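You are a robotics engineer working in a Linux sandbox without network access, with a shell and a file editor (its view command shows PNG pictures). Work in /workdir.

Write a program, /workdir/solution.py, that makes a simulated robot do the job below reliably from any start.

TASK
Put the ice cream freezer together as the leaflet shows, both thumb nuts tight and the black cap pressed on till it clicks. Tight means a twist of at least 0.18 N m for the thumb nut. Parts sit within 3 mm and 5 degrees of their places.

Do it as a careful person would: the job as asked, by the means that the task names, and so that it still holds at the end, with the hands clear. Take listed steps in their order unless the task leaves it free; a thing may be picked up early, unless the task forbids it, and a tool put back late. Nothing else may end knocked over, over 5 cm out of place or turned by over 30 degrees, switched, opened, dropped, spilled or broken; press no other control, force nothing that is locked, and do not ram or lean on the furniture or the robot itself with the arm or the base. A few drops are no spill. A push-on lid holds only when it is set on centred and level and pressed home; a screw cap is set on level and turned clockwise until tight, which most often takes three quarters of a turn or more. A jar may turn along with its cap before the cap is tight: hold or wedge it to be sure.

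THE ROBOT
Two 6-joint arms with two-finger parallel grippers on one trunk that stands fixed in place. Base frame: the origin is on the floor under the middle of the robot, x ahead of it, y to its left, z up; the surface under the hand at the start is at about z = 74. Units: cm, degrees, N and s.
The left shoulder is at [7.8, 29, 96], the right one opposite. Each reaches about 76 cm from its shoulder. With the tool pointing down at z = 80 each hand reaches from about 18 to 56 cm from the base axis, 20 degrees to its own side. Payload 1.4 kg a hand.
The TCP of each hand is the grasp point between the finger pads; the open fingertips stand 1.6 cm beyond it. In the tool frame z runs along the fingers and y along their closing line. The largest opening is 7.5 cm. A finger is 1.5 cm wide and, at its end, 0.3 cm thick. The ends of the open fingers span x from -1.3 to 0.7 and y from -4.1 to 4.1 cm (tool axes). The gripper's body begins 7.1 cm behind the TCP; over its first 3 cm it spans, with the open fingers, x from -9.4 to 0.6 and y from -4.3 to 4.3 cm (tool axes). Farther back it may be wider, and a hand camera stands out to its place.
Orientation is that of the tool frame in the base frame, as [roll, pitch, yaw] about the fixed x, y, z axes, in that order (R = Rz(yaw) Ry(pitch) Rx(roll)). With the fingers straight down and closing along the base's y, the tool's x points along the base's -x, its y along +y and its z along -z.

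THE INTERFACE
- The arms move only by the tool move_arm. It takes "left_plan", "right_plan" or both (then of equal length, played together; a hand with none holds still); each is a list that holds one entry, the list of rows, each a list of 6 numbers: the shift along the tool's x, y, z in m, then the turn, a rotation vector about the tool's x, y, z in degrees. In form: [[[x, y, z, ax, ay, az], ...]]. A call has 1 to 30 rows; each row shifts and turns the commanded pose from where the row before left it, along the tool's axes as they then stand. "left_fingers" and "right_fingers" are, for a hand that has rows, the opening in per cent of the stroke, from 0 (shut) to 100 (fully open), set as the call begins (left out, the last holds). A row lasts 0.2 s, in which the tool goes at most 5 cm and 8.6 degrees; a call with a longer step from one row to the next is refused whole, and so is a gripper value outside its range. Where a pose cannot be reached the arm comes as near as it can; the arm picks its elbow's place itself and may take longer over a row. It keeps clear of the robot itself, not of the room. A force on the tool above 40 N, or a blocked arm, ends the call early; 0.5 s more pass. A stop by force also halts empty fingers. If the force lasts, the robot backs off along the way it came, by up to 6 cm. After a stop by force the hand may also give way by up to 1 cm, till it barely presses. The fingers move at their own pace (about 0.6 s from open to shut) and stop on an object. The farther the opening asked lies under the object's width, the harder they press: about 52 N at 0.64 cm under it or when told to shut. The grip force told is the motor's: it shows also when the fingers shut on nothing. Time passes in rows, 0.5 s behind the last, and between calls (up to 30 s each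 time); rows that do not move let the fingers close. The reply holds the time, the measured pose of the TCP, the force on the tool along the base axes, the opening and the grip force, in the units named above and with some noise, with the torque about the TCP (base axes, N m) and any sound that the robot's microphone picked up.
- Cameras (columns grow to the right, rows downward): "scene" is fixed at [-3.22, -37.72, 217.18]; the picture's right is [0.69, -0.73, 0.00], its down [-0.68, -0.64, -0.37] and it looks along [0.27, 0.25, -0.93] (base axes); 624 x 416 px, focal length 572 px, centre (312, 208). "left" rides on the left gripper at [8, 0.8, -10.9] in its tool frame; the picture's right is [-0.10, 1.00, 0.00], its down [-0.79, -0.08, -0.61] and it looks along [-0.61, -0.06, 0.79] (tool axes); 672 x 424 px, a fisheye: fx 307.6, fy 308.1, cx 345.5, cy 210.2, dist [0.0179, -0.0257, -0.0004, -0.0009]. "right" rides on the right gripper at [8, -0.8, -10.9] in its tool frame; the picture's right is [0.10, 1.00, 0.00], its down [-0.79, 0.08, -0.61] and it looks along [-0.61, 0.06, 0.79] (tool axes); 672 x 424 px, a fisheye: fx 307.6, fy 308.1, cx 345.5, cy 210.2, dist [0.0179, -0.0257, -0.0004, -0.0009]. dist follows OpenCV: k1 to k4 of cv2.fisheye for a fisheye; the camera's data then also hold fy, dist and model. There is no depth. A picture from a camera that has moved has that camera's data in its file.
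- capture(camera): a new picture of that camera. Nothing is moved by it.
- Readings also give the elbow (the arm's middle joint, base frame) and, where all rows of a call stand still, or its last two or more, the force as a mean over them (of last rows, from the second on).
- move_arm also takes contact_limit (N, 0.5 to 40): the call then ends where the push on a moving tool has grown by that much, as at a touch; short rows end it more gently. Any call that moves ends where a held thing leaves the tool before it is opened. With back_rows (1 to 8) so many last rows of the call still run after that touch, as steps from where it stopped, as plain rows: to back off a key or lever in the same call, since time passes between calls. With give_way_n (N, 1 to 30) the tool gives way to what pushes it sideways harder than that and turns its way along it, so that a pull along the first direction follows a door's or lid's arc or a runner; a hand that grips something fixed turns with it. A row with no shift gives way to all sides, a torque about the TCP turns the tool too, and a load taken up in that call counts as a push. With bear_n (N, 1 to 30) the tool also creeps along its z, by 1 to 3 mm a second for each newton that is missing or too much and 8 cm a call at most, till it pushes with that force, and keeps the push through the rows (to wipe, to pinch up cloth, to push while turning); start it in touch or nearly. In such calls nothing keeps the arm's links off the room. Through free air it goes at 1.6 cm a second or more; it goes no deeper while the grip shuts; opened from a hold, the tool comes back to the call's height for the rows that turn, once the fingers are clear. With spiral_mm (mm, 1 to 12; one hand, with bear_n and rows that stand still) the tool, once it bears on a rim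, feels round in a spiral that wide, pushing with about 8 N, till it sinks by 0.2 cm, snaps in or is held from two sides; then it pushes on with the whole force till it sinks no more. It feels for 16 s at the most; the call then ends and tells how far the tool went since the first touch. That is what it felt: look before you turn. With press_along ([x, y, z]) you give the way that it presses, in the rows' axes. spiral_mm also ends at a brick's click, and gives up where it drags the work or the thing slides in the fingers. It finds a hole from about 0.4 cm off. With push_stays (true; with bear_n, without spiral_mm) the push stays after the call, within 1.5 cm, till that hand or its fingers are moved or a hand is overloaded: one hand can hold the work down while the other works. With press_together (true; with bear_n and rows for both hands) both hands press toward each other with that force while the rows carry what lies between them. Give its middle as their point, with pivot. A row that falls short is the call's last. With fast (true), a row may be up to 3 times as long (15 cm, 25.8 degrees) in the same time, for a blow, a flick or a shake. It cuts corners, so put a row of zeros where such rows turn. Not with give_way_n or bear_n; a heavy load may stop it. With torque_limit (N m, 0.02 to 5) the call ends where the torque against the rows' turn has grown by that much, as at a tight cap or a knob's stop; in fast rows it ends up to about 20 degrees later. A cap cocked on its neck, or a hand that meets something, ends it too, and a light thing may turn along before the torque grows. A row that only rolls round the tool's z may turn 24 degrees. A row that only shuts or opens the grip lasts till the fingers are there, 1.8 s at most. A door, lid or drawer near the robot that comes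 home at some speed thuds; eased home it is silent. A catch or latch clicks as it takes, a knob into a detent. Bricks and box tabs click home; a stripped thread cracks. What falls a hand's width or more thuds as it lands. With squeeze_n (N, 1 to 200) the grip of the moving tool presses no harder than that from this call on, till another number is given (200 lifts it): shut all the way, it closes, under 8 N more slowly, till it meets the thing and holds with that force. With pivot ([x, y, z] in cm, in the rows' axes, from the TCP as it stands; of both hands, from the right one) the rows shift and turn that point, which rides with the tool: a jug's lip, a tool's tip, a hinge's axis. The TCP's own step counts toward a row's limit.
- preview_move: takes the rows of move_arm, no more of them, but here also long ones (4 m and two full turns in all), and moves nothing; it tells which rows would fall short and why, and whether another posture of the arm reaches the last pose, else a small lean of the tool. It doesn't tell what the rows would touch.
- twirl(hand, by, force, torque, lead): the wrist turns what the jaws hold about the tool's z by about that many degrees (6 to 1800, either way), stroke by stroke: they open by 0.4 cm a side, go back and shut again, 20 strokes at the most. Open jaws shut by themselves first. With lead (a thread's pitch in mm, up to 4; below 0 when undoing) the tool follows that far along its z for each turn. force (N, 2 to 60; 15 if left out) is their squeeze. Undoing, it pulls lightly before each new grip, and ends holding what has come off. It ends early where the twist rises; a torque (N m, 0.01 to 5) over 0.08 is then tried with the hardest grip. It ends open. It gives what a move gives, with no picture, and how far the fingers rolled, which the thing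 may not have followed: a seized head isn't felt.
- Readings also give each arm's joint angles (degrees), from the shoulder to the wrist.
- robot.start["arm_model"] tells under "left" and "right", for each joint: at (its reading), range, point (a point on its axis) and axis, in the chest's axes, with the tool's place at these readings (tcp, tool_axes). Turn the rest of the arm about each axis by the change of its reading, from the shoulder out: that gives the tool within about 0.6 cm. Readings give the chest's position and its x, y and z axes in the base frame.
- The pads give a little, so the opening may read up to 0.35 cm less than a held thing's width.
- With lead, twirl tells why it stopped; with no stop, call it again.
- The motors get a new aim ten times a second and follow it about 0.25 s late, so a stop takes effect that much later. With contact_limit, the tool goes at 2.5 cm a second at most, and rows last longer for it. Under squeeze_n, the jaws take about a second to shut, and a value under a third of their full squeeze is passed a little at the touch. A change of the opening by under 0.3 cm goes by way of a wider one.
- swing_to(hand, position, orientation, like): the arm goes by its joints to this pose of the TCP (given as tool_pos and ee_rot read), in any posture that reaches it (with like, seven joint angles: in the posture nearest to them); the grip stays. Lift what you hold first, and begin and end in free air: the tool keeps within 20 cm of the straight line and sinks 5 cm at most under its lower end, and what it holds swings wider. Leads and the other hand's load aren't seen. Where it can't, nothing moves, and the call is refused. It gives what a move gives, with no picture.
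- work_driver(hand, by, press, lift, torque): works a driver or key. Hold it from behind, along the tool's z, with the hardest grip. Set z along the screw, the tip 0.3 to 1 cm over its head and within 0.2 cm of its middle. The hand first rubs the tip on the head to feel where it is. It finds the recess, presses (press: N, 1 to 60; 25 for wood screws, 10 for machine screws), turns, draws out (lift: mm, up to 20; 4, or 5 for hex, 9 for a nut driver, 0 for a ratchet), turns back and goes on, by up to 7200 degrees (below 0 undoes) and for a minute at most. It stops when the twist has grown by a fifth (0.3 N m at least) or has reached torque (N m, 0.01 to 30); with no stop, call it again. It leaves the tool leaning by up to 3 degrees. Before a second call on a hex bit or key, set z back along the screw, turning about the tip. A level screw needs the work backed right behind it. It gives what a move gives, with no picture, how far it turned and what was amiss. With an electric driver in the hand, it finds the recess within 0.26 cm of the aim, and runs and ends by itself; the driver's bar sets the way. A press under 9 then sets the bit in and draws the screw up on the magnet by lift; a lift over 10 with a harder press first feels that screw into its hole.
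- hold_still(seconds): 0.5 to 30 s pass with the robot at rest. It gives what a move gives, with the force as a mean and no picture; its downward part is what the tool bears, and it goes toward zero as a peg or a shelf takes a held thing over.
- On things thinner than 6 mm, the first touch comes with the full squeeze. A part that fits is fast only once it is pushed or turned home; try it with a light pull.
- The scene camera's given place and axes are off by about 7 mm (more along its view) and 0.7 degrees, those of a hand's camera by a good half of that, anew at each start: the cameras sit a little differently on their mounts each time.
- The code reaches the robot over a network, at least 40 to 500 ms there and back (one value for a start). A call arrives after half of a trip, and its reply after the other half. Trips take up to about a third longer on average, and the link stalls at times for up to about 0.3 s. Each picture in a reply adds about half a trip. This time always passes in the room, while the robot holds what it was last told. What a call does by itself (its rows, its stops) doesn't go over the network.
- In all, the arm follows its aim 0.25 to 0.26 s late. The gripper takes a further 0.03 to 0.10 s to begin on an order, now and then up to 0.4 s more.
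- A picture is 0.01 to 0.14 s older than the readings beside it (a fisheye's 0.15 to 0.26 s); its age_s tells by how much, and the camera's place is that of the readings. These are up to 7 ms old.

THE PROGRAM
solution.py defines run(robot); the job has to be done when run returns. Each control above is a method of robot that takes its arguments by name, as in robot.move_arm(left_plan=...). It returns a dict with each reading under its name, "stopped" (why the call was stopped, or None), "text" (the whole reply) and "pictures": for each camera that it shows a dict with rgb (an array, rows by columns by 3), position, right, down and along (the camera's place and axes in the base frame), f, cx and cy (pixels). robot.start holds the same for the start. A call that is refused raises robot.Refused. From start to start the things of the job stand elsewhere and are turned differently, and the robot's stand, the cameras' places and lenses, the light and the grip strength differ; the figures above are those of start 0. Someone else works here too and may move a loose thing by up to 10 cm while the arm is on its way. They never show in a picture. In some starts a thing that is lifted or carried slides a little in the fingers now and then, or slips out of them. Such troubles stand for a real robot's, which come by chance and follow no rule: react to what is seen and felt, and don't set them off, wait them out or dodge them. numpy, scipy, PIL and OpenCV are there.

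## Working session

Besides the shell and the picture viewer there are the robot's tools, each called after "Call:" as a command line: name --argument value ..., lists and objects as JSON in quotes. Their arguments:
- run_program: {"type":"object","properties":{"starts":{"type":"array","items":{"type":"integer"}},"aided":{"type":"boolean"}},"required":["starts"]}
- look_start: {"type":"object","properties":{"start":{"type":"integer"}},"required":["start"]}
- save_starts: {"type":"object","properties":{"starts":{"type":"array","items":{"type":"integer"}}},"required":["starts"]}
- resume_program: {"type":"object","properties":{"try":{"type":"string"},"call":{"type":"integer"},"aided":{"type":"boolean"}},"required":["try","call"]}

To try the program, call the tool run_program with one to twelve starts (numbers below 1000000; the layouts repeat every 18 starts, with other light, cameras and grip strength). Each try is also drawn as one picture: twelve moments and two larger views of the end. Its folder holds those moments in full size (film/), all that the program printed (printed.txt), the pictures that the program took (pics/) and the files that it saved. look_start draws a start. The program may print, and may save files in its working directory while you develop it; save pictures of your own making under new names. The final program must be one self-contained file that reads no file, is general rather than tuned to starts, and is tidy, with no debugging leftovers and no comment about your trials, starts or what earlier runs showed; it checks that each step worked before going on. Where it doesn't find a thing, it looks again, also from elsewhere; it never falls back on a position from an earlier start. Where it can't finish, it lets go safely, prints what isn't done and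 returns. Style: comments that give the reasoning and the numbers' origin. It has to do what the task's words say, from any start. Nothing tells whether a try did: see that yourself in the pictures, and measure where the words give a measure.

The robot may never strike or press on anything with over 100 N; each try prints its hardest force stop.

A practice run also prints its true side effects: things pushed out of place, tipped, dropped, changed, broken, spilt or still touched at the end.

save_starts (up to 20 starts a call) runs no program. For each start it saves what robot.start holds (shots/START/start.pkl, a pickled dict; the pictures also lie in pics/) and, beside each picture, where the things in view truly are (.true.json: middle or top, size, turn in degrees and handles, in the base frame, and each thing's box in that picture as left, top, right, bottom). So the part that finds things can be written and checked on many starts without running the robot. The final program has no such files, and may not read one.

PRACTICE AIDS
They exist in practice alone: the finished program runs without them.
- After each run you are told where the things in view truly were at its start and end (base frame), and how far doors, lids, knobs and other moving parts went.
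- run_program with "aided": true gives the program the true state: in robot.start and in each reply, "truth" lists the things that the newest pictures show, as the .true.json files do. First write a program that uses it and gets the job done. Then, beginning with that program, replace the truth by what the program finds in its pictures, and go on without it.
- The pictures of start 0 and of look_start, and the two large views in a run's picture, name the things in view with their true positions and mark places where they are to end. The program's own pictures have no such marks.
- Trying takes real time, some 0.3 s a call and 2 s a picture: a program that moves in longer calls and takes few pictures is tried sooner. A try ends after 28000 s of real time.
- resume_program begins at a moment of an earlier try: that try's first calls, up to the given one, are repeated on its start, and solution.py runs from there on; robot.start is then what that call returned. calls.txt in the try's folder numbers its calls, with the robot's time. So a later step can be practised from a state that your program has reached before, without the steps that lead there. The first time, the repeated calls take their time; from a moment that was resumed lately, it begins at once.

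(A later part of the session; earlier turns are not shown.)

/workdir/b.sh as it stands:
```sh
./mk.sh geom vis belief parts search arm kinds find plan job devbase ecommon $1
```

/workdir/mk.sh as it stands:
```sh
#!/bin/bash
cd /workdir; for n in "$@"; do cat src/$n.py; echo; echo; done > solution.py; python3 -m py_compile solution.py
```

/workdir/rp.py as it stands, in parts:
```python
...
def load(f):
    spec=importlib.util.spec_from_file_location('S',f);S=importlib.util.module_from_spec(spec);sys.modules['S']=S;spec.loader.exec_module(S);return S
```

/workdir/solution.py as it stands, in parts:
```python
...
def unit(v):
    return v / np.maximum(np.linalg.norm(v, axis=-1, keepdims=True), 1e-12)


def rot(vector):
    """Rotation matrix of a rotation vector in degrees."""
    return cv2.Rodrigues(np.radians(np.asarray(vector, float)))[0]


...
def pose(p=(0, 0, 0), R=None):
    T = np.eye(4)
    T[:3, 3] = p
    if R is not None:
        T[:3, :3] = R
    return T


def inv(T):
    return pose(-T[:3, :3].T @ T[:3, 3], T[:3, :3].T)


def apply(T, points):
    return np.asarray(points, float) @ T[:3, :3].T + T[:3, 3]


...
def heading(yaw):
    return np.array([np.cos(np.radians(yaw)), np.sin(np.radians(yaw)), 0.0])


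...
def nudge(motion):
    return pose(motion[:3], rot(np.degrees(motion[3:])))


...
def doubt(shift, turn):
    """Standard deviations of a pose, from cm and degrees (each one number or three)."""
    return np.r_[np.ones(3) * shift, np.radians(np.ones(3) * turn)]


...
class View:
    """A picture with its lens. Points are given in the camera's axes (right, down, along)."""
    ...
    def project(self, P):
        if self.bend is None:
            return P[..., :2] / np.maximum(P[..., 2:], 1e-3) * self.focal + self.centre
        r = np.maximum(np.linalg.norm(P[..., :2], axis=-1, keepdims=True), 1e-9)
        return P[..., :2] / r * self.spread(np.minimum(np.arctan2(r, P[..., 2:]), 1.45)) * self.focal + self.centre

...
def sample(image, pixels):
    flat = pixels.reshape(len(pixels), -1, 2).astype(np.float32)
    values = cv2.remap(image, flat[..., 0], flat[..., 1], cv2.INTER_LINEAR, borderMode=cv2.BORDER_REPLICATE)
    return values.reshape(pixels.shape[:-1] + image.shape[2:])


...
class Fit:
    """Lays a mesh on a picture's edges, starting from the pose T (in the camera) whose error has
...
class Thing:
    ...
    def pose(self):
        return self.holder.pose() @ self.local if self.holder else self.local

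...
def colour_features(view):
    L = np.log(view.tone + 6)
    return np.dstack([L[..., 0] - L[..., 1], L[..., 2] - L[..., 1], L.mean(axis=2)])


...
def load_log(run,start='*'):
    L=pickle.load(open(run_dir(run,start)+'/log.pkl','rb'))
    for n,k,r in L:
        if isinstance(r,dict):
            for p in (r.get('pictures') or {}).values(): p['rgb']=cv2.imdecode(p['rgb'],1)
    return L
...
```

```bash
cd /workdir && sed -n 300,600p src/job.py; cat src/devbase.py src/ecommon.py src/m1.py src/e13.py src/e14.py
```

```text
            beside, height = lies()
            print('     wiggled from', caught, 'to', height)  # dev
            if height > max(within, caught - 0.2):
                break
        return height < within and beside < 0.6 + gate[2]

    def lower(self, part, home):
        """Takes the part through its gates to its seat, and tells whether it got there. The pictures may be
        off by as much as a gate has play, so each new dip goes a little farther to one side or another."""
        kind = part.kind
        within = {'nut': 0.72, 'cap': 0.5}.get(part.name, 0.2)  # a nut's thread takes 0.6 cm up, the cap's catch 0.3 cm
        stops = [(kind.level(gate) + HOVER, kind.level(gate) + HOVER + 0.6) for gate in kind.gates[1:]] + [(within - 0.6, within)]
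        for attempt in range(7):
            aside = heading(137.5 * attempt) * 0.03 * attempt  # the golden angle spreads the dips evenly
            for gate, stop in zip(kind.gates, stops):
                if gate is kind.gates[-1] or self.misfit(part)[1] > stop[1]:
                    self.align(part, home, gate, aside)
                    if not self.sink(part, home, gate, aside, *stop):
                        break
            else:
                return True
        return False

    def fit(self, part, hold):
        """Takes the held part to its place and lets go. The cap is pressed on first, and a nut started."""
        arm, kind, self.tried = hold.arm, part.kind, hold
        home = inv(self.pail.pose()) @ hold.tool @ part.local
        self.travel(arm, shifted(hold.tool, Z * kind.lift()))
        self.rig.heard = ''
        dump(self, part.name + '_over')  # dev
        if not self.lower(part, home) and (self.misfit(part)[1] > kind.lift() - 1.3 or self.misfit(part)[0] > 0.6):  # let go, it would fall
            raise Trouble('the %s does not go on' % part.name)
        if part.name == 'cap':
            self.press(part)
        if part.name == 'nut':
            self.start(part)
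        part.seen = self.release(part, arm, self.pail) or self.inspect(part)
        print('   released', part.name, np.array(self.misfit(part)), part.seen, part.fast); truth(self.rig, part.name)  # dev

    def in_place(self, part, above=0.3):
        """Whether the part sits no higher than that. Once down it is held in line by what it sits on,
        to about 0.1 cm, so the wider bound to the side only allows for the pictures' error."""
        aside, height, tilt = self.misfit(part)
        # The crank droops by 8 degrees on its square until the cap holds it.
        return part.seen and part.holder is self.pail and aside < 0.5 and -0.4 < height < above and tilt < (12 if part.name == 'crank' else 5)

    def settle(self):
        """Each new part shifts those under it within their play, about 0.1 cm, and mostly out of sight: the
        lid pulls the dasher in line with itself, and so does the bridge, which then keeps it there."""
        canister, dasher, lid, bridge = self.steps[:4]
        for part in (canister, lid, bridge):
            if part.home:
                part.loosen(doubt((0.05, 0.05, 0.01), (0.1, 0.1, 0.3)))
        if lid.home:
            guide = bridge if bridge.home else lid
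            yaw = yaw_of(inv(guide.pose()) @ dasher.pose())
            dasher.put(guide, upright(Z * (dasher.kind.seat - guide.kind.seat), yaw), doubt((0.06, 0.06, 0.04), (0.1, 0.1, 4)))

    def inspect(self, part):
        """Looks at a part on the pail from above, from up to two places. Tells whether it is there."""
        eyes = []
        for _ in range(2):
            arm, T = self.lookout(apply(part.pose(), part.mesh.middle + Z * part.mesh.half[2]), eyes)
            if arm:
                self.travel(arm, T, fingers=7.5)
                eyes.append(arm.camera.pose()[:3, 3])
                if self.look(arm, part):
                    return True
        return False

    def press(self, cap):
        """Presses the held cap harder and harder till it clicks, which takes about 10 N."""
        arm = cap.holder
        for force in (8, 12, 16, 21, 27):
            if not self.clicked():
                T = pose([*apply(self.named('dasher').pose(), Z * 15)[:2], cap.pose()[2, 3] - 0.15], cap.pose()[:3, :3])
                arm.glide(T @ inv(cap.local), push=force, free=False, rest=3)
                print('   press', force, np.array(self.misfit(cap)), 'F', arm.force, self.rig.heard); truth(self.rig, 'cap')  # dev
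                if not self.clicked():
                    self.check(arm)
        cap.fast = self.clicked()

    def clicked(self):
        return 'snap' in self.rig.heard or 'click' in self.rig.heard

    # Nuts

    def sweep(self, nut, arm, grip):
        """The widest range of yaws (clockwise end, other end) through which the grip can turn the nut.
        The elbow stays well bent: a stretched arm sags, and would drag the pail along."""
        yaws, obstacles = np.arange(0, 720, 10), self.obstacles(nut, self.named('bridge'))
        tools = np.array([self.pail.pose() @ upright([nut.stud, 0, nut.kind.seat + 0.3], yaw) @ grip.tool for yaw in yaws[:36]])
        q, slack = arm.posture(tools)
        free = [s > 13 and abs(angle - 90) < 50 and hand_room(T, grip.width + 1, obstacles) > 0.7 for T, s, angle in zip(tools, slack, q[:, 4])] * 2
        runs = [(yaws[i], yaws[i] + 10 * (free[i:] + [False]).index(False) - 10) for i in range(36) if free[i]]
        low, high = max(runs, key=lambda r: r[1] - r[0], default=(0, 0))
        spare = max(0, high - low - 170) / 2
        return low + spare, high - spare

    def on_nut(self, nut, grip, yaw):
        """The tool's pose on the nut, at that yaw about the stud."""
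        return self.pail.pose() @ upright([nut.stud, 0, nut.local[2, 3]], yaw) @ grip.tool

    def turn(self, nut, arm, grip, first, last, step=8, **options):
        """Turns the hand about the stud. Gives the yaw that it has got to and the torque that it bears."""
        yaws = np.linspace(first, last, int(abs(last - first) / step) + 2)[1:]
        arm.follow([arm.joints_for(self.on_nut(nut, grip, yaw)) for yaw in yaws], **options)
        yaw = yaw_of(inv(self.pail.pose()) @ arm.pose() @ inv(grip.tool))
        torque = arm.torque + np.cross((arm.pose()[:3, 3] - nut.pose()[:3, 3]) / 100, arm.force)
        return (first + last) / 2 + wrap(yaw - (first + last) / 2), torque[2]

    def start(self, nut):
        """Gives the nut its first part of a turn before it is let go, where the grip allows that."""
        arm, grip = nut.holder, nut.grip.moved(inv(nut.local))
        low, high = self.sweep(nut, arm, grip)
        yaw = low + (yaw_of(inv(self.pail.pose()) @ nut.pose()) - low) % 360
        print('   start', low, high, yaw)  # dev
        if yaw < high + 25:
            nut.pass_to(self.pail)
            reached = self.turn(nut, arm, grip, yaw, low, free=False, squeeze_n=LIGHT)[0]
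            self.turned_by(nut, reached - yaw)

    def turned_by(self, nut, angle):
        nut.local = nut.local @ upright(Z * PITCH * angle / 360, angle)
        nut.loosen(doubt((0.02, 0.02, 0.04), (0.5, 0.5, 8)))

    def screw(self, nut):
        """Runs the nut down its stud stroke by stroke and tightens it, with the hand that has the
        longest stroke for the least lean. Tells whether the thread has taken."""
        sweeps = {(arm, grip): self.sweep(nut, arm, grip) for arm in self.rig.arms for grip in nut.kind.grips if grip.final and grip.lean in range(0, 57, 8)}
        arm, grip = max(sweeps, key=lambda k: min(160, sweeps[k][1] - sweeps[k][0]) - k[1].lean)
        low, high = sweeps[arm, grip]
        print('SCREW', arm.side, grip.lean, low, high)  # dev
        if high - low < 30:
            raise Trouble('no hand can turn the nut')
        yaw = (low + high) / 2
        self.travel(arm, self.on_nut(nut, grip, yaw) @ pose(-Z * 3), fingers=grip.width + 1.4)
        self.look(arm, nut)
        arm.glide(self.on_nut(nut, grip, yaw), pace=1.2)
        drags, heights, bearing, nut.fast = [], [], False, False
        for _ in range(45):
            self.turn(nut, arm, grip, yaw, high)
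            self.check(arm)
            if not self.look(arm, nut) and not self.look(arm, nut) or not self.in_place(nut, 1.0):
                nut.seen = False
                raise Trouble('the nut is not on its stud')
            heights.append(self.misfit(nut)[1])
            print('   stroke', len(heights), np.array(self.misfit(nut)), 'drags', np.array(drags[-3:]), bearing, 'off', arm.pose()[:3, 3] - self.on_nut(nut, grip, high)[:3, 3]); truth(self.rig, 'nut')  # dev
            # Two turns that do not take it down by a quarter of their due show that the thread has not taken.
            back = int(720 / (high - low)) + 1
            if len(heights) > back and heights[-1] > 0.45 and heights[-1 - back] - heights[-1] < 0.05:
                break
            self.steer(arm, self.on_nut(nut, grip, high), 0.33)
            self.turn(nut, arm, grip, high, high, fingers=0, squeeze_n=LIGHT, rest=5, free=False)
            yaw = high
            if not bearing:
                # Near the bridge a low limit stops the nut gently when it comes to bear.
                yaw, torque = self.turn(nut, arm, grip, high, low, free=False, squeeze_n=LIGHT, **{'torque_limit': 0.12} if heights[-1] < 0.3 else {})
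                bearing = bool(arm.halted) and heights[-1] < 0.3
                drags += [torque] * (not arm.halted)
                print('     turned to', f'{yaw:.0f} torque {torque:.2f}', arm.force)  # dev
            if bearing and yaw - low > 30:
                yaw, load = self.tighten(nut, arm, grip, yaw, low, np.median(drags[-5:] or [0.1]))
                bearing = load > 0.1
            self.turned_by(nut, yaw - high)
            arm.ease()
            arm.jaws(grip.width + 1.2)
            if nut.fast:
                break
        self.shift(arm, unit(0.5 * Z - arm.pose()[:3, 2]) * 3.5)
        nut.seen = self.look(arm, nut) or self.inspect(nut)
        return self.misfit(nut)[1] < 0.45

    def tighten(self, nut, arm, grip, yaw, low, drag):
        """Turns on with the full grip in small steps; gives the yaw reached and the last load. On a seated nut
        the torque grows by 0.013 N m a degree, and its reading is good to 0.05 N m once the joints' drag is
        taken off. So 0.3 N m twice running is well over the 0.18 asked, and 32 easy degrees mean a false alarm."""
        arm.jaws(0)
        aim, loads = yaw, [0]
        while aim > low and not nut.fast and arm.width > grip.width - 0.5 and (len(loads) < 5 or max(loads[-2:]) > 0.1):
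            step = 4 if loads[-1] > 0.1 else 8
            yaw, torque = self.turn(nut, arm, grip, aim, aim - step, 2, free=False, rest=3)
            aim -= step
            loads.append(torque - drag)
            print('     tighten', f'{aim:.0f} {yaw:.1f} {loads[-1]:.2f}', arm.force); truth(self.rig, 'nut')  # dev
            nut.fast = (min(loads[-2:]) > 0.3 or loads[-1] > 0.5) and arm.width > grip.width - 0.5
            if not nut.fast and arm.width > grip.width - 0.5:
                self.check(arm)
        return yaw, loads[-1]

    # The whole job

    def choose_stud(self, nut):
        """Of the free studs, the one that the nut gets to more easily."""
        costs = {}
        for nut.stud in {STUD, -STUD} - {p.stud for p in self.steps if p.home}:
            costs[nut.stud] = min((hold.cost for hold in self.finishes(nut).values()), default=np.inf)
        nut.stud = min(costs, key=costs.get)

    def advance(self, part, patient):
        """Takes the part one stage nearer home, from whatever state things are in. patient: whether a poor
        hold is still to be bettered by setting the part down."""
        if part.name == 'nut' and not part.stud:
            self.choose_stud(part)
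        if part.name == 'nut' and self.in_place(part, 1.0) and self.screw(part):
            return
        direct = True
        if part.holder is None:
            self.make_way(part)
        if not isinstance(part.holder, Arm):
            hold, direct = self.plan(part, patient)
            self.pick(part, hold)
            truth(self.rig, part.name)  # dev
        hold = direct and self.at_seat(part, part.holder, part.grip.moved(inv(part.local)), sure=0.3)
        if hold:
            print('FIT', part.name, f'cost {hold.cost:.1f} lean {180 - tilt_of(hold.tool):.0f}')  # dev
            self.fit(part, hold)
        else:
            self.set_down(part)

    def back_off(self):
        """After a step has failed: a part that is partly on is drawn straight off, and a hand that grips
        something fixed lets go, so that the next move drags nothing along."""
        for arm in self.rig.arms:
            part = self.held(arm)
            if part is self.pail:
                self.leave(part)
            elif part and part.fast:
                self.release(part, arm, self.pail)
            elif part and self.misfit(part)[0] < 4:
                self.shift(arm, Z * max(0, part.kind.lift() - self.misfit(part)[1]))
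            elif not part and arm.grip > 4:
                arm.ease()
                arm.jaws(arm.width + 1.2)

    def install(self, part):
        """Works on the part till it is home, or gives up. Tells which."""
        for attempt in range(14):
            try:
                self.tried = None
                if attempt:
                    self.back_off()
                lost = [p for p in (self.pail, *self.steps) if not p.seen and (p in (self.pail, part) or not p.missed)]
                if lost:
                    self.survey(lost)
                for p in lost:
                    p.missed = 0 if p.seen else p.missed + 1
                if part.missed > 2 or self.pail.missed > 2:
                    break
                part.home = self.in_place(part) and (part.fast or part.name not in ('nut', 'cap'))
                if part.home:
                    self.settle()
                    break
                if part.seen and self.pail.seen:
                    self.advance(part, attempt < 8)
            except Trouble as trouble:
                print(trouble)
                if self.tried:
                    self.tried.arm.failures.append(self.tried.tool)
        dump(self, part.name + str(self.steps.index(part)))  # dev
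        return part.home

    def finish(self):
        """Sets down what is still held and takes both arms out of the way."""
        for step in [self.back_off, *(partial(self.set_down, p) for p in self.steps if isinstance(p.holder, Arm)),
                     *(partial(self.park, arm) for arm in self.rig.arms)]:
            try:
                step()
            except Trouble as trouble:
                print(trouble)
import pickle,time,os,traceback,glob
np.set_printoptions(precision=2,suppress=True,linewidth=190)
class Recorder:
    def __init__(s,robot): s.r=robot;s.start=robot.start;s.Refused=robot.Refused;s.log=[('start',{},robot.start)];s.n=0
    def __getattr__(s,name):
        def f(**kw):
            s.n+=1
            try: r=getattr(s.r,name)(**kw)
            except s.Refused as e: s.log.append((name,kw,str(e)));print('REFUSED',name,e);raise
            s.log.append((name,kw,r));s.last=r
            if name!='capture':
                known=('stopped','text','time','pictures','truth','chest position','chest axes')
                extra={k:v for k,v in r.items() if k not in known and not k.startswith(('left_','right_')) and 'joints allow' not in k}
                if extra or r.get('stopped'): print('   #',s.n,name,r.get('stopped'),extra)
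            return r
        return f
    def save(s):
        out=[]
        for n,k,r in s.log:
            if isinstance(r,dict) and r.get('pictures'):
                r=dict(r,pictures={c:dict(p,rgb=cv2.imencode('.png',p['rgb'])[1]) for c,p in r['pictures'].items()})
            out.append((n,k,r))
        pickle.dump(out,open('log.pkl','wb'))
def run_dir(run,start='*'): return glob.glob(f'/workdir/runs/{int(run):03d}_start{start}')[0] if start!='*' else glob.glob(f'/workdir/runs/{int(run):03d}_*')[0]
def load_log(run,start='*'):
    L=pickle.load(open(run_dir(run,start)+'/log.pkl','rb'))
    for n,k,r in L:
        if isinstance(r,dict):
            for p in (r.get('pictures') or {}).values(): p['rgb']=cv2.imdecode(p['rgb'],1)
    return L
class Replay:
    class Refused(Exception): pass
    def __init__(s,run,start='*'): s.log=load_log(run,start);s.start=s.log[0][2];s.n=0
    def __getattr__(s,name):
        def f(**kw):
            s.n+=1
            if s.n>=len(s.log): raise SystemExit('end of log')
            n,k,r=s.log[s.n]
            if n!=name or k.get('camera')!=kw.get('camera'): raise SystemExit(f'replay differs at {s.n}: {n} {k.get("camera")} vs {name} {kw.get("camera")}')
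            if isinstance(r,str): raise s.Refused(r)
            s.last=r;return r
        return f
    def save(s): pass
TN={'pail':'freezer pail','canister':'cream canister','dasher':'dasher','lid':'canister lid','bridge':'bridge','crank':'crank','nut':'thumb nut','cap':'crank cap'}
def true_poses(things,name):
    out=[]
    for t in things:
        if t['name']==TN[name]:
            T=upright([*t['centre'][:2],t['foot_top_z'][0]],t['yaw'])
            out.append(T@pose([-2.9,0,0]) if name=='crank' else T)
    return out
def all_truth(start):
    import json
    T={}
    for c in ['scene','left','right']:
        for t in json.load(open(f'/workdir/shots/{start%18}/pics/000_{c}.true.json'))['things']: T[(t['name'],tuple(t['centre']))]=t
    return list(T.values())
def start_no(): return int(os.getcwd().split('start')[-1].split('_')[0])
def p6(T): return np.r_[T[:3,3],rotvec(T)]
def overlay(rig,view,things=None,k=2):
    im=cv2.resize(view.rgb[:,:,::-1],None,fx=k,fy=k,interpolation=cv2.INTER_CUBIC)
    for t in things or rig.parts:
        if not getattr(t,'seen',True): continue
        try: o=Outline(view,t.mesh,inv(view.camera.pose())@t.pose(),rig.hiders(view,t))
        except Exception: continue
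        for p in o.pixels: cv2.circle(im,tuple(np.round(((p+.5)*k-.5)*4).astype(int)),3,(0,255,255),-1,cv2.LINE_AA,2)
    return im
def note(rig,v,fits):
    side=v.arm.side if v.arm else 'scene'
    if fits: print('  see',rig.robot.n,side,', '.join(f'{t.name}{"" if f.good else "!!"} {f.count}:{f.support:.2f}/{f.surprise:.1f}{"J" if f.leapt else ""}' for t,f in fits.items() if f.count))
    cv2.imwrite(f'o{rig.robot.n:03d}_{side}.jpg',overlay(rig,v))
def show(A,t='',T=None):
    print(t,A.side,'#',A.rig.robot.n,'true',A.pose()[:3,3],'' if T is None else f'err {A.pose()[:3,3]-T[:3,3]} {rotvec(A.pose()@inv(T))}','F',A.force,A.torque,'w',A.width,A.grip)
def truth(rig,*names):
    t=rig.robot.last.get('truth') or []
    if isinstance(t,dict): t=t.get('things',[])
    for x in t:
        if any(TN[n]==x['name'] for n in names): print('      truth',*[v for k,v in x.items() if k not in('size','box')])
KEEP=('errors','play','q','aim','bias','way','mount','local','holder','stud','seen','home','fast','missed','grip','width')
def dump(job,tag):
    rig=job.rig;M=rig.belief.members
    def enc(v):
        if any(v is x for x in M): return ('ref',M.index(v))
        return ('grip',vars(v)) if isinstance(v,Grip) else v
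    pickle.dump(dict(P=rig.belief.P,members=[{k:enc(v) for k,v in vars(m).items() if k in KEEP} for m in M],n=rig.robot.n,tables=rig.tables,start=getattr(job,'start0',None) or {k:v for k,v in rig.robot.start.items()}),open(f'state_{tag}.pkl','wb'));print('=== state',tag,'at call',rig.robot.n)
def restore(robot,run,tag,start='*'):
    st=pickle.load(open(f'{run_dir(run,start)}/state_{tag}.pkl','rb'))
    now=robot.start;robot.start=st['start'];job=Job(robot);job.start0=st['start'];rig=job.rig;M=rig.belief.members
    while len(M)<len(st['members']): Thing(rig.belief,'x',None)
    def dec(v):
        if isinstance(v,tuple) and v[0]=='ref': return M[v[1]]
        if isinstance(v,tuple) and v[0]=='grip': g=Grip.__new__(Grip);vars(g).update(v[1]);return g
        return v
    for m,k in zip(M,st['members']):
        for a,v in k.items(): setattr(m,a,dec(v))
    rig.belief.P=st['P'];robot.n=st['n'];rig.tables=st['tables'];robot.last=now
    for A in rig.arms: A.width=None;A.read(now)
    return job
def run(robot):
    import sys
    rec=Recorder(robot);out=sys.stdout;sys.stdout=open('dbg.txt','w',buffering=1)
    try: main(rec,start_no())
    except Exception: traceback.print_exc(file=out);traceback.print_exc(file=sys.stdout)
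    finally: rec.save();sys.stdout=out
def main(robot,start):
    job=Job(robot);job.begin();dump(job,'begun')
    all(job.install(p) for p in job.steps)
    job.finish()
    print('DONE',[(p.name,p.home) for p in job.steps])
class Done(Exception): pass
class Dropper(Job):
    def fit(self,part,hold):
        arm=hold.arm
        if self.drops:
            self.drops-=1
            self.park(self.rig.other(arm))
            path=self.route(arm,shifted(hold.tool,Z*part.kind.lift()))[0]
            ok=[i for i,q in enumerate(path[:-2]) if i>1 and np.linalg.norm((apply(arm.pose_at(q)@part.local,part.mesh.middle)-self.pail.middle())[:2])>11+part.mesh.radius]
            k=ok[int(self.rng.uniform(0.3,1)*len(ok))] if ok else 1
            arm.follow(path[:k],rest=0)
            h=apply(part.pose(),part.mesh.points)[:,2].min()-TABLE
            arm.follow(path[k:k+2],fingers=min(7.5,part.grip.width+1.2),rest=5)
            part.pass_to(None);part.seen=False
            self.rig.robot.capture(camera='scene')
            print(f'DROPPED {part.name} from {h:.0f} at',part.middle(),'tilt',round(tilt_of(part.pose())));truth(self.rig,part.name)
            self.tried=None
            raise Trouble('dropped')
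        print('RECOVERED',part.name,self.rig.robot.n)
        self.set_down(part);truth(self.rig,part.name)
        raise Done
def main(robot,start):
    job=Dropper(robot);job.begin();job.rng=np.random.default_rng(start)
    for i,n in PLAN:
        part=job.steps[i];job.drops=n
        try: job.install(part);print('GAVE UP',part.name);job.finish()
        except Done: pass
    job.finish()
PLAN=[(0,3),(1,1),(2,2),(3,1),(4,1),(6,1),(7,1)]
def main(robot,start):
    job=Job(robot);job.begin();rng=np.random.default_rng(start);rig=job.rig;out=[]
    for i in (0,1):
        part=job.steps[i]
        for k in range(4):
            try:
                if not part.seen: job.survey([part])
                hold,_=job.plan(part,False);job.pick(part,hold);break
            except Trouble as e: print(e)
        arm=hold.arm
        free=[s for s in SPOTS[np.argsort(-distances(SPOTS,job.obstacles(part),30,floor=0))] if 36<s[0]<50 and s[1]*(1 if arm is rig.left else -1)>5]
        T=shifted(arm.pose(),np.r_[(free[0]-part.middle())[:2],0])
        T0=T
        for k in range(200):
            T=turned(T0,heading(rng.uniform(0,360))*62,apply(T0@part.local,part.mesh.middle))
            T=shifted(T,Z*(TABLE+1.5-apply(T@part.local,part.mesh.points)[:,2].min()))
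            if arm.slack(T)>6 and hand_room(T,3.5,job.obstacles(part))>0.9: break
        try: job.travel(arm,T)
        except Trouble as e: print(e)
        arm.jaws(3.5);part.pass_to(None);part.seen=False;arm.send([arm.aim]*10);job.shift(arm,Z*6);job.park(arm)
        robot.capture(camera='scene');truth(rig,part.name)
        t=[x for x in robot.last['truth'] if x['name']==TN[part.name]]
        if t and i==0:
            p=np.array(t[0]['centre']);eyes=[]
            for k in range(9):
                arm,T=job.lookout(p,eyes)
                if not arm: break
                try: job.travel(arm,T,fingers=7.5)
                except Trouble as e: print(e);eyes.append((T@arm.camera.local)[:3,3]);continue
                v=rig.view(arm);eyes.append(arm.camera.pose()[:3,3]);rig.sight(v,job.pail);note(rig,v,{})
                out.append((robot.n,arm.side,arm.camera.pose(),v.table,[x for x in robot.last['truth'] if x['name']==TN[part.name]]))
        job.survey([part]);print('FOUND',part.name,part.seen,part.middle(),part.pose()[:3,2])
        dump(job,'lying'+part.name)
    pickle.dump(out,open('ends.pkl','wb'))
```

```bash
cd /workdir && for s in 0 5 9 13; do echo == $s; grep -E "truth|FOUND" runs/033_start$s/dbg.txt | tail -8; done; cat t37.py | head -30; cat rp.py; ls runs/033_start5 | head -80
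```

```text
== 0
      truth cream canister [32.7, 32.9, 79.6] 136.0 0 [74.0, 85.2]
FOUND canister True [32.53 32.42 79.6 ] [0. 0. 1.]
      truth dasher [45.8, 30.0, 76.7] -172.0 90 [71.8, 81.6]
FOUND dasher True [45.66 29.52 76.63] [-0.13  0.99  0.  ]
== 5
      truth cream canister [26.9, 66.7, 78.0] -3.0 90 [73.7, 82.3]
FOUND canister True [71.54 36.55 77.54] [ 0.17  0.98 -0.06]
      truth dasher [45.3, 40.6, 76.7] -157.0 90 [71.8, 81.6]
FOUND dasher True [45.35 40.9  76.67] [-0.4   0.92  0.  ]
== 9
      truth cream canister [45.0, 45.8, 78.0] 178.0 90 [72.7, 83.3]
FOUND canister True [45.41 46.31 77.96] [-0.05 -1.    0.03]
      truth dasher [44.9, 7.7, 76.7] -83.0 90 [71.8, 81.6]
FOUND dasher True [45.43  8.09 76.64] [-0.99 -0.12  0.  ]
== 13
      truth cream canister [39.3, 41.4, 79.6] 145.0 0 [74.0, 85.2]
FOUND canister True [41.03 41.7  79.59] [-0.  0.  1.]
      truth dasher [39.1, 23.3, 76.7] -144.0 90 [71.8, 81.6]
FOUND dasher True [40.6  23.56 76.61] [ 0.59 -0.81  0.  ]
from rp import load
S=load('solution.py');import numpy as np,pickle,glob
R=S.Replay(26,8);R.start=R.log[812][2]
job=S.restore(R,26,'cap7',8);arm=job.rig.left;cap=job.named('cap')
hold,_=job.plan(cap,True)
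a,d=job.route(arm,hold.tool@S.pose(-S.Z*4));print(len(a),len(d),[S.p6(arm.pose_at(q))[:3] for q in a[:4]])
"""replay: python3 rp.py FILE RUN START  (runs main on the log, dropping to a hook at the end)"""
import sys,os,importlib.util,traceback
def load(f):
    spec=importlib.util.spec_from_file_location('S',f);S=importlib.util.module_from_spec(spec);sys.modules['S']=S;spec.loader.exec_module(S);return S
calls.txt
dbg.txt
ends.pkl
film
film.png
log.pkl
o003_scene.jpg
o006_left.jpg
o006_scene.jpg
o008_left.jpg
o010_left.jpg
o012_left.jpg
o016_left.jpg
o025_left.jpg
o027_left.jpg
o029_left.jpg
o031_left.jpg
o033_left.jpg
o035_left.jpg
o037_left.jpg
o039_left.jpg
o041_left.jpg
o044_left.jpg
o044_right.jpg
o044_scene.jpg
o047_left.jpg
o047_scene.jpg
o050_left.jpg
o050_scene.jpg
o053_left.jpg
o053_scene.jpg
o055_left.jpg
o057_left.jpg
o059_left.jpg
o064_left.jpg
o073_left.jpg
o073_right.jpg
o073_scene.jpg
pics
printed.txt
solution.py
state_lyingcanister.pkl
state_lyingdasher.pkl
```

```bash
cd /workdir && ./b.sh m1 && cat > t46.py <<'E'
from rp import load
S=load('solution.py');import numpy as np,pickle,cv2,sys
tiles=[]
for st in (9,5,0,13):
    L=S.load_log(33,st)
    for n,side,C,table,tr in pickle.load(open(f'runs/033_start{st}/ends.pkl','rb')):
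        if not tr: continue
        v=S.View(L[n][2]['pictures'][side]);p=v.project(S.apply(S.inv(C),tr[0]['centre'])).astype(int)
        im=cv2.copyMakeBorder(v.rgb[:,:,::-1],100,100,100,100,0)[p[1]+20:p[1]+180,p[0]+20:p[0]+180]
        if im.shape[:2]==(160,160): tiles.append(im)
while len(tiles)%9: tiles.append(tiles[0]*0)
cv2.imwrite('/tmp/m.png',np.vstack([np.hstack(tiles[i:i+9]) for i in range(0,len(tiles),9)]))
E
python3 t46.py; cat mont.py
```

```text
import sys,cv2,numpy as np,glob
run,st=sys.argv[1:3];d=f'/workdir/runs/{int(run):03d}_start{st}/'
ims=[cv2.resize(cv2.imread(glob.glob(d+f'o{int(n):03d}_*')[0]),(672,424),interpolation=cv2.INTER_AREA) for n in sys.argv[3:]]
for im,n in zip(ims,sys.argv[3:]): cv2.putText(im,n,(5,20),0,0.7,(0,255,0),2)
ims+=[ims[0]*0]*(len(ims)%2)
cv2.imwrite('/tmp/m.png',np.vstack([np.hstack(ims[i:i+2]) for i in range(0,len(ims),2)]))
```

View /tmp/m.png

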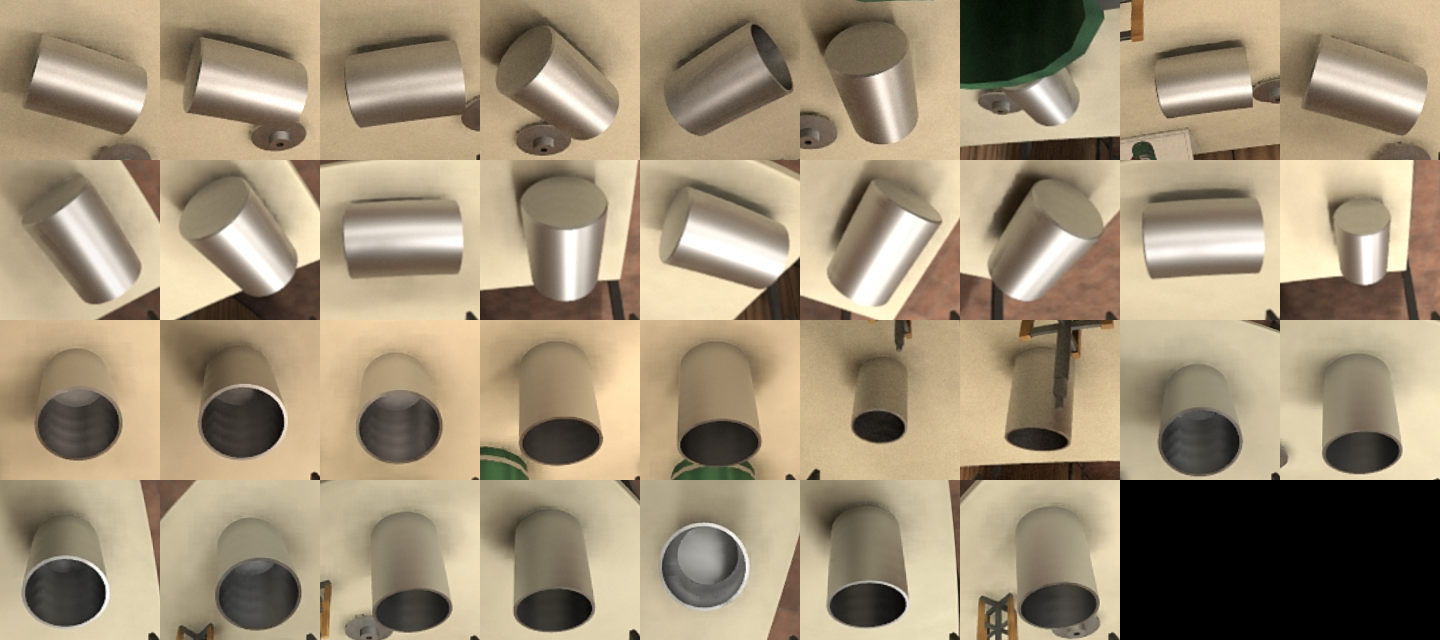

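```bash
cd /workdir && cat > t47.py <<'E'
from rp import load
S=load('solution.py');import numpy as np,pickle,cv2,sys
disc=np.array([S.heading(a)*r for r in (1,2,2.8) for a in range(0,360,30)])
for st in (9,5,0,13):
    L=S.load_log(33,st);print(st)
    for n,side,C,table,tr in pickle.load(open(f'runs/033_start{st}/ends.pkl','rb')):
        if not tr: continue
        v=S.View(L[n][2]['pictures'][side]);t=tr[0]
        R=S.rot(S.Z*t['yaw'])@S.rot(S.X*90*(st in(9,5)))
        T=S.inv(C)@S.pose(t['centre'],R)@S.pose(-S.Z*5.6)
        f=S.Fit(v,S.CANISTER,T,np.diag(S.doubt(1,5)**2));T=T@S.nudge(f.motion)
        for z,s in ((0,-1),(11.2,1)):
            P=S.apply(T,disc+S.Z*z);facing=-s*T[:3,2]@S.unit(P.mean(0))
            if facing>0.1:
                b=S.sample(S.colour_features(v),v.project(P))-table
                print('  ',n,'end',z,f'sup {f.support:.2f} facing {facing:.2f}',np.median(b,0),b[:,2].std().round(2))
E
python3 t47.py
```

```text
9
   30 end 0 sup 0.88 facing 0.16 [ 0.01 -0.01 -0.42] 0.13
   34 end 0 sup 0.94 facing 0.48 [ 0.   -0.02 -0.49] 0.06
   36 end 11.2 sup 0.95 facing 0.25 [-0.03  0.13 -0.71] 0.18
   38 end 0 sup 0.95 facing 0.63 [-0.  -0.  -0.4] 0.03
   42 end 0 sup 0.62 facing 0.73 [-0.5  -0.31 -1.81] 0.28
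5
   25 end 11.2 sup 0.70 facing 0.28 [-0.   -0.01 -0.56] 0.04
   27 end 11.2 sup 0.75 facing 0.53 [-0.01 -0.   -0.37] 0.05
   31 end 11.2 sup 0.72 facing 0.63 [-0.01 -0.   -0.36] 0.04
   33 end 11.2 sup 0.87 facing 0.27 [-0.01 -0.   -0.27] 0.09
   35 end 11.2 sup 0.71 facing 0.25 [-0.   -0.01 -0.36] 0.09
   37 end 11.2 sup 0.76 facing 0.50 [-0.01 -0.   -0.29] 0.04
   41 end 11.2 sup 0.69 facing 0.67 [-0.01 -0.   -0.19] 0.03
0
   26 end 11.2 sup 0.77 facing 0.86 [-0.06  0.16 -0.8 ] 0.16
   28 end 11.2 sup 0.85 facing 0.85 [-0.05  0.15 -1.05] 0.15
   30 end 11.2 sup 0.74 facing 0.85 [-0.06  0.16 -0.72] 0.14
   32 end 11.2 sup 0.80 facing 0.59 [-0.04  0.15 -1.09] 0.13
   34 end 11.2 sup 0.84 facing 0.58 [-0.05  0.15 -1.16] 0.14
   38 end 11.2 sup 0.84 facing 0.61 [-0.03  0.13 -1.51] 0.14
   40 end 11.2 sup 0.90 facing 0.36 [-0.01  0.13 -1.36] 0.26
13
   24 end 11.2 sup 0.78 facing 0.82 [-0.05  0.13 -1.14] 0.17
   26 end 11.2 sup 0.84 facing 0.56 [-0.03  0.09 -1.25] 0.21
   28 end 11.2 sup 0.86 facing 0.84 [-0.04  0.12 -1.26] 0.13
   30 end 11.2 sup 0.73 facing 0.84 [-0.05  0.14 -1.11] 0.12
   32 end 11.2 sup 0.80 facing 0.56 [-0.03  0.1  -1.22] 0.18
   34 end 11.2 sup 0.89 facing 0.56 [-0.03  0.08 -1.42] 0.27
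   36 end 11.2 sup 0.91 facing 0.99 [-0.04  0.15 -0.45] 0.29
   38 end 11.2 sup 0.82 facing 0.58 [-0.02  0.07 -1.5 ] 0.29
   40 end 11.2 sup 0.76 facing 0.57 [-0.03  0.1  -1.21] 0.17
```

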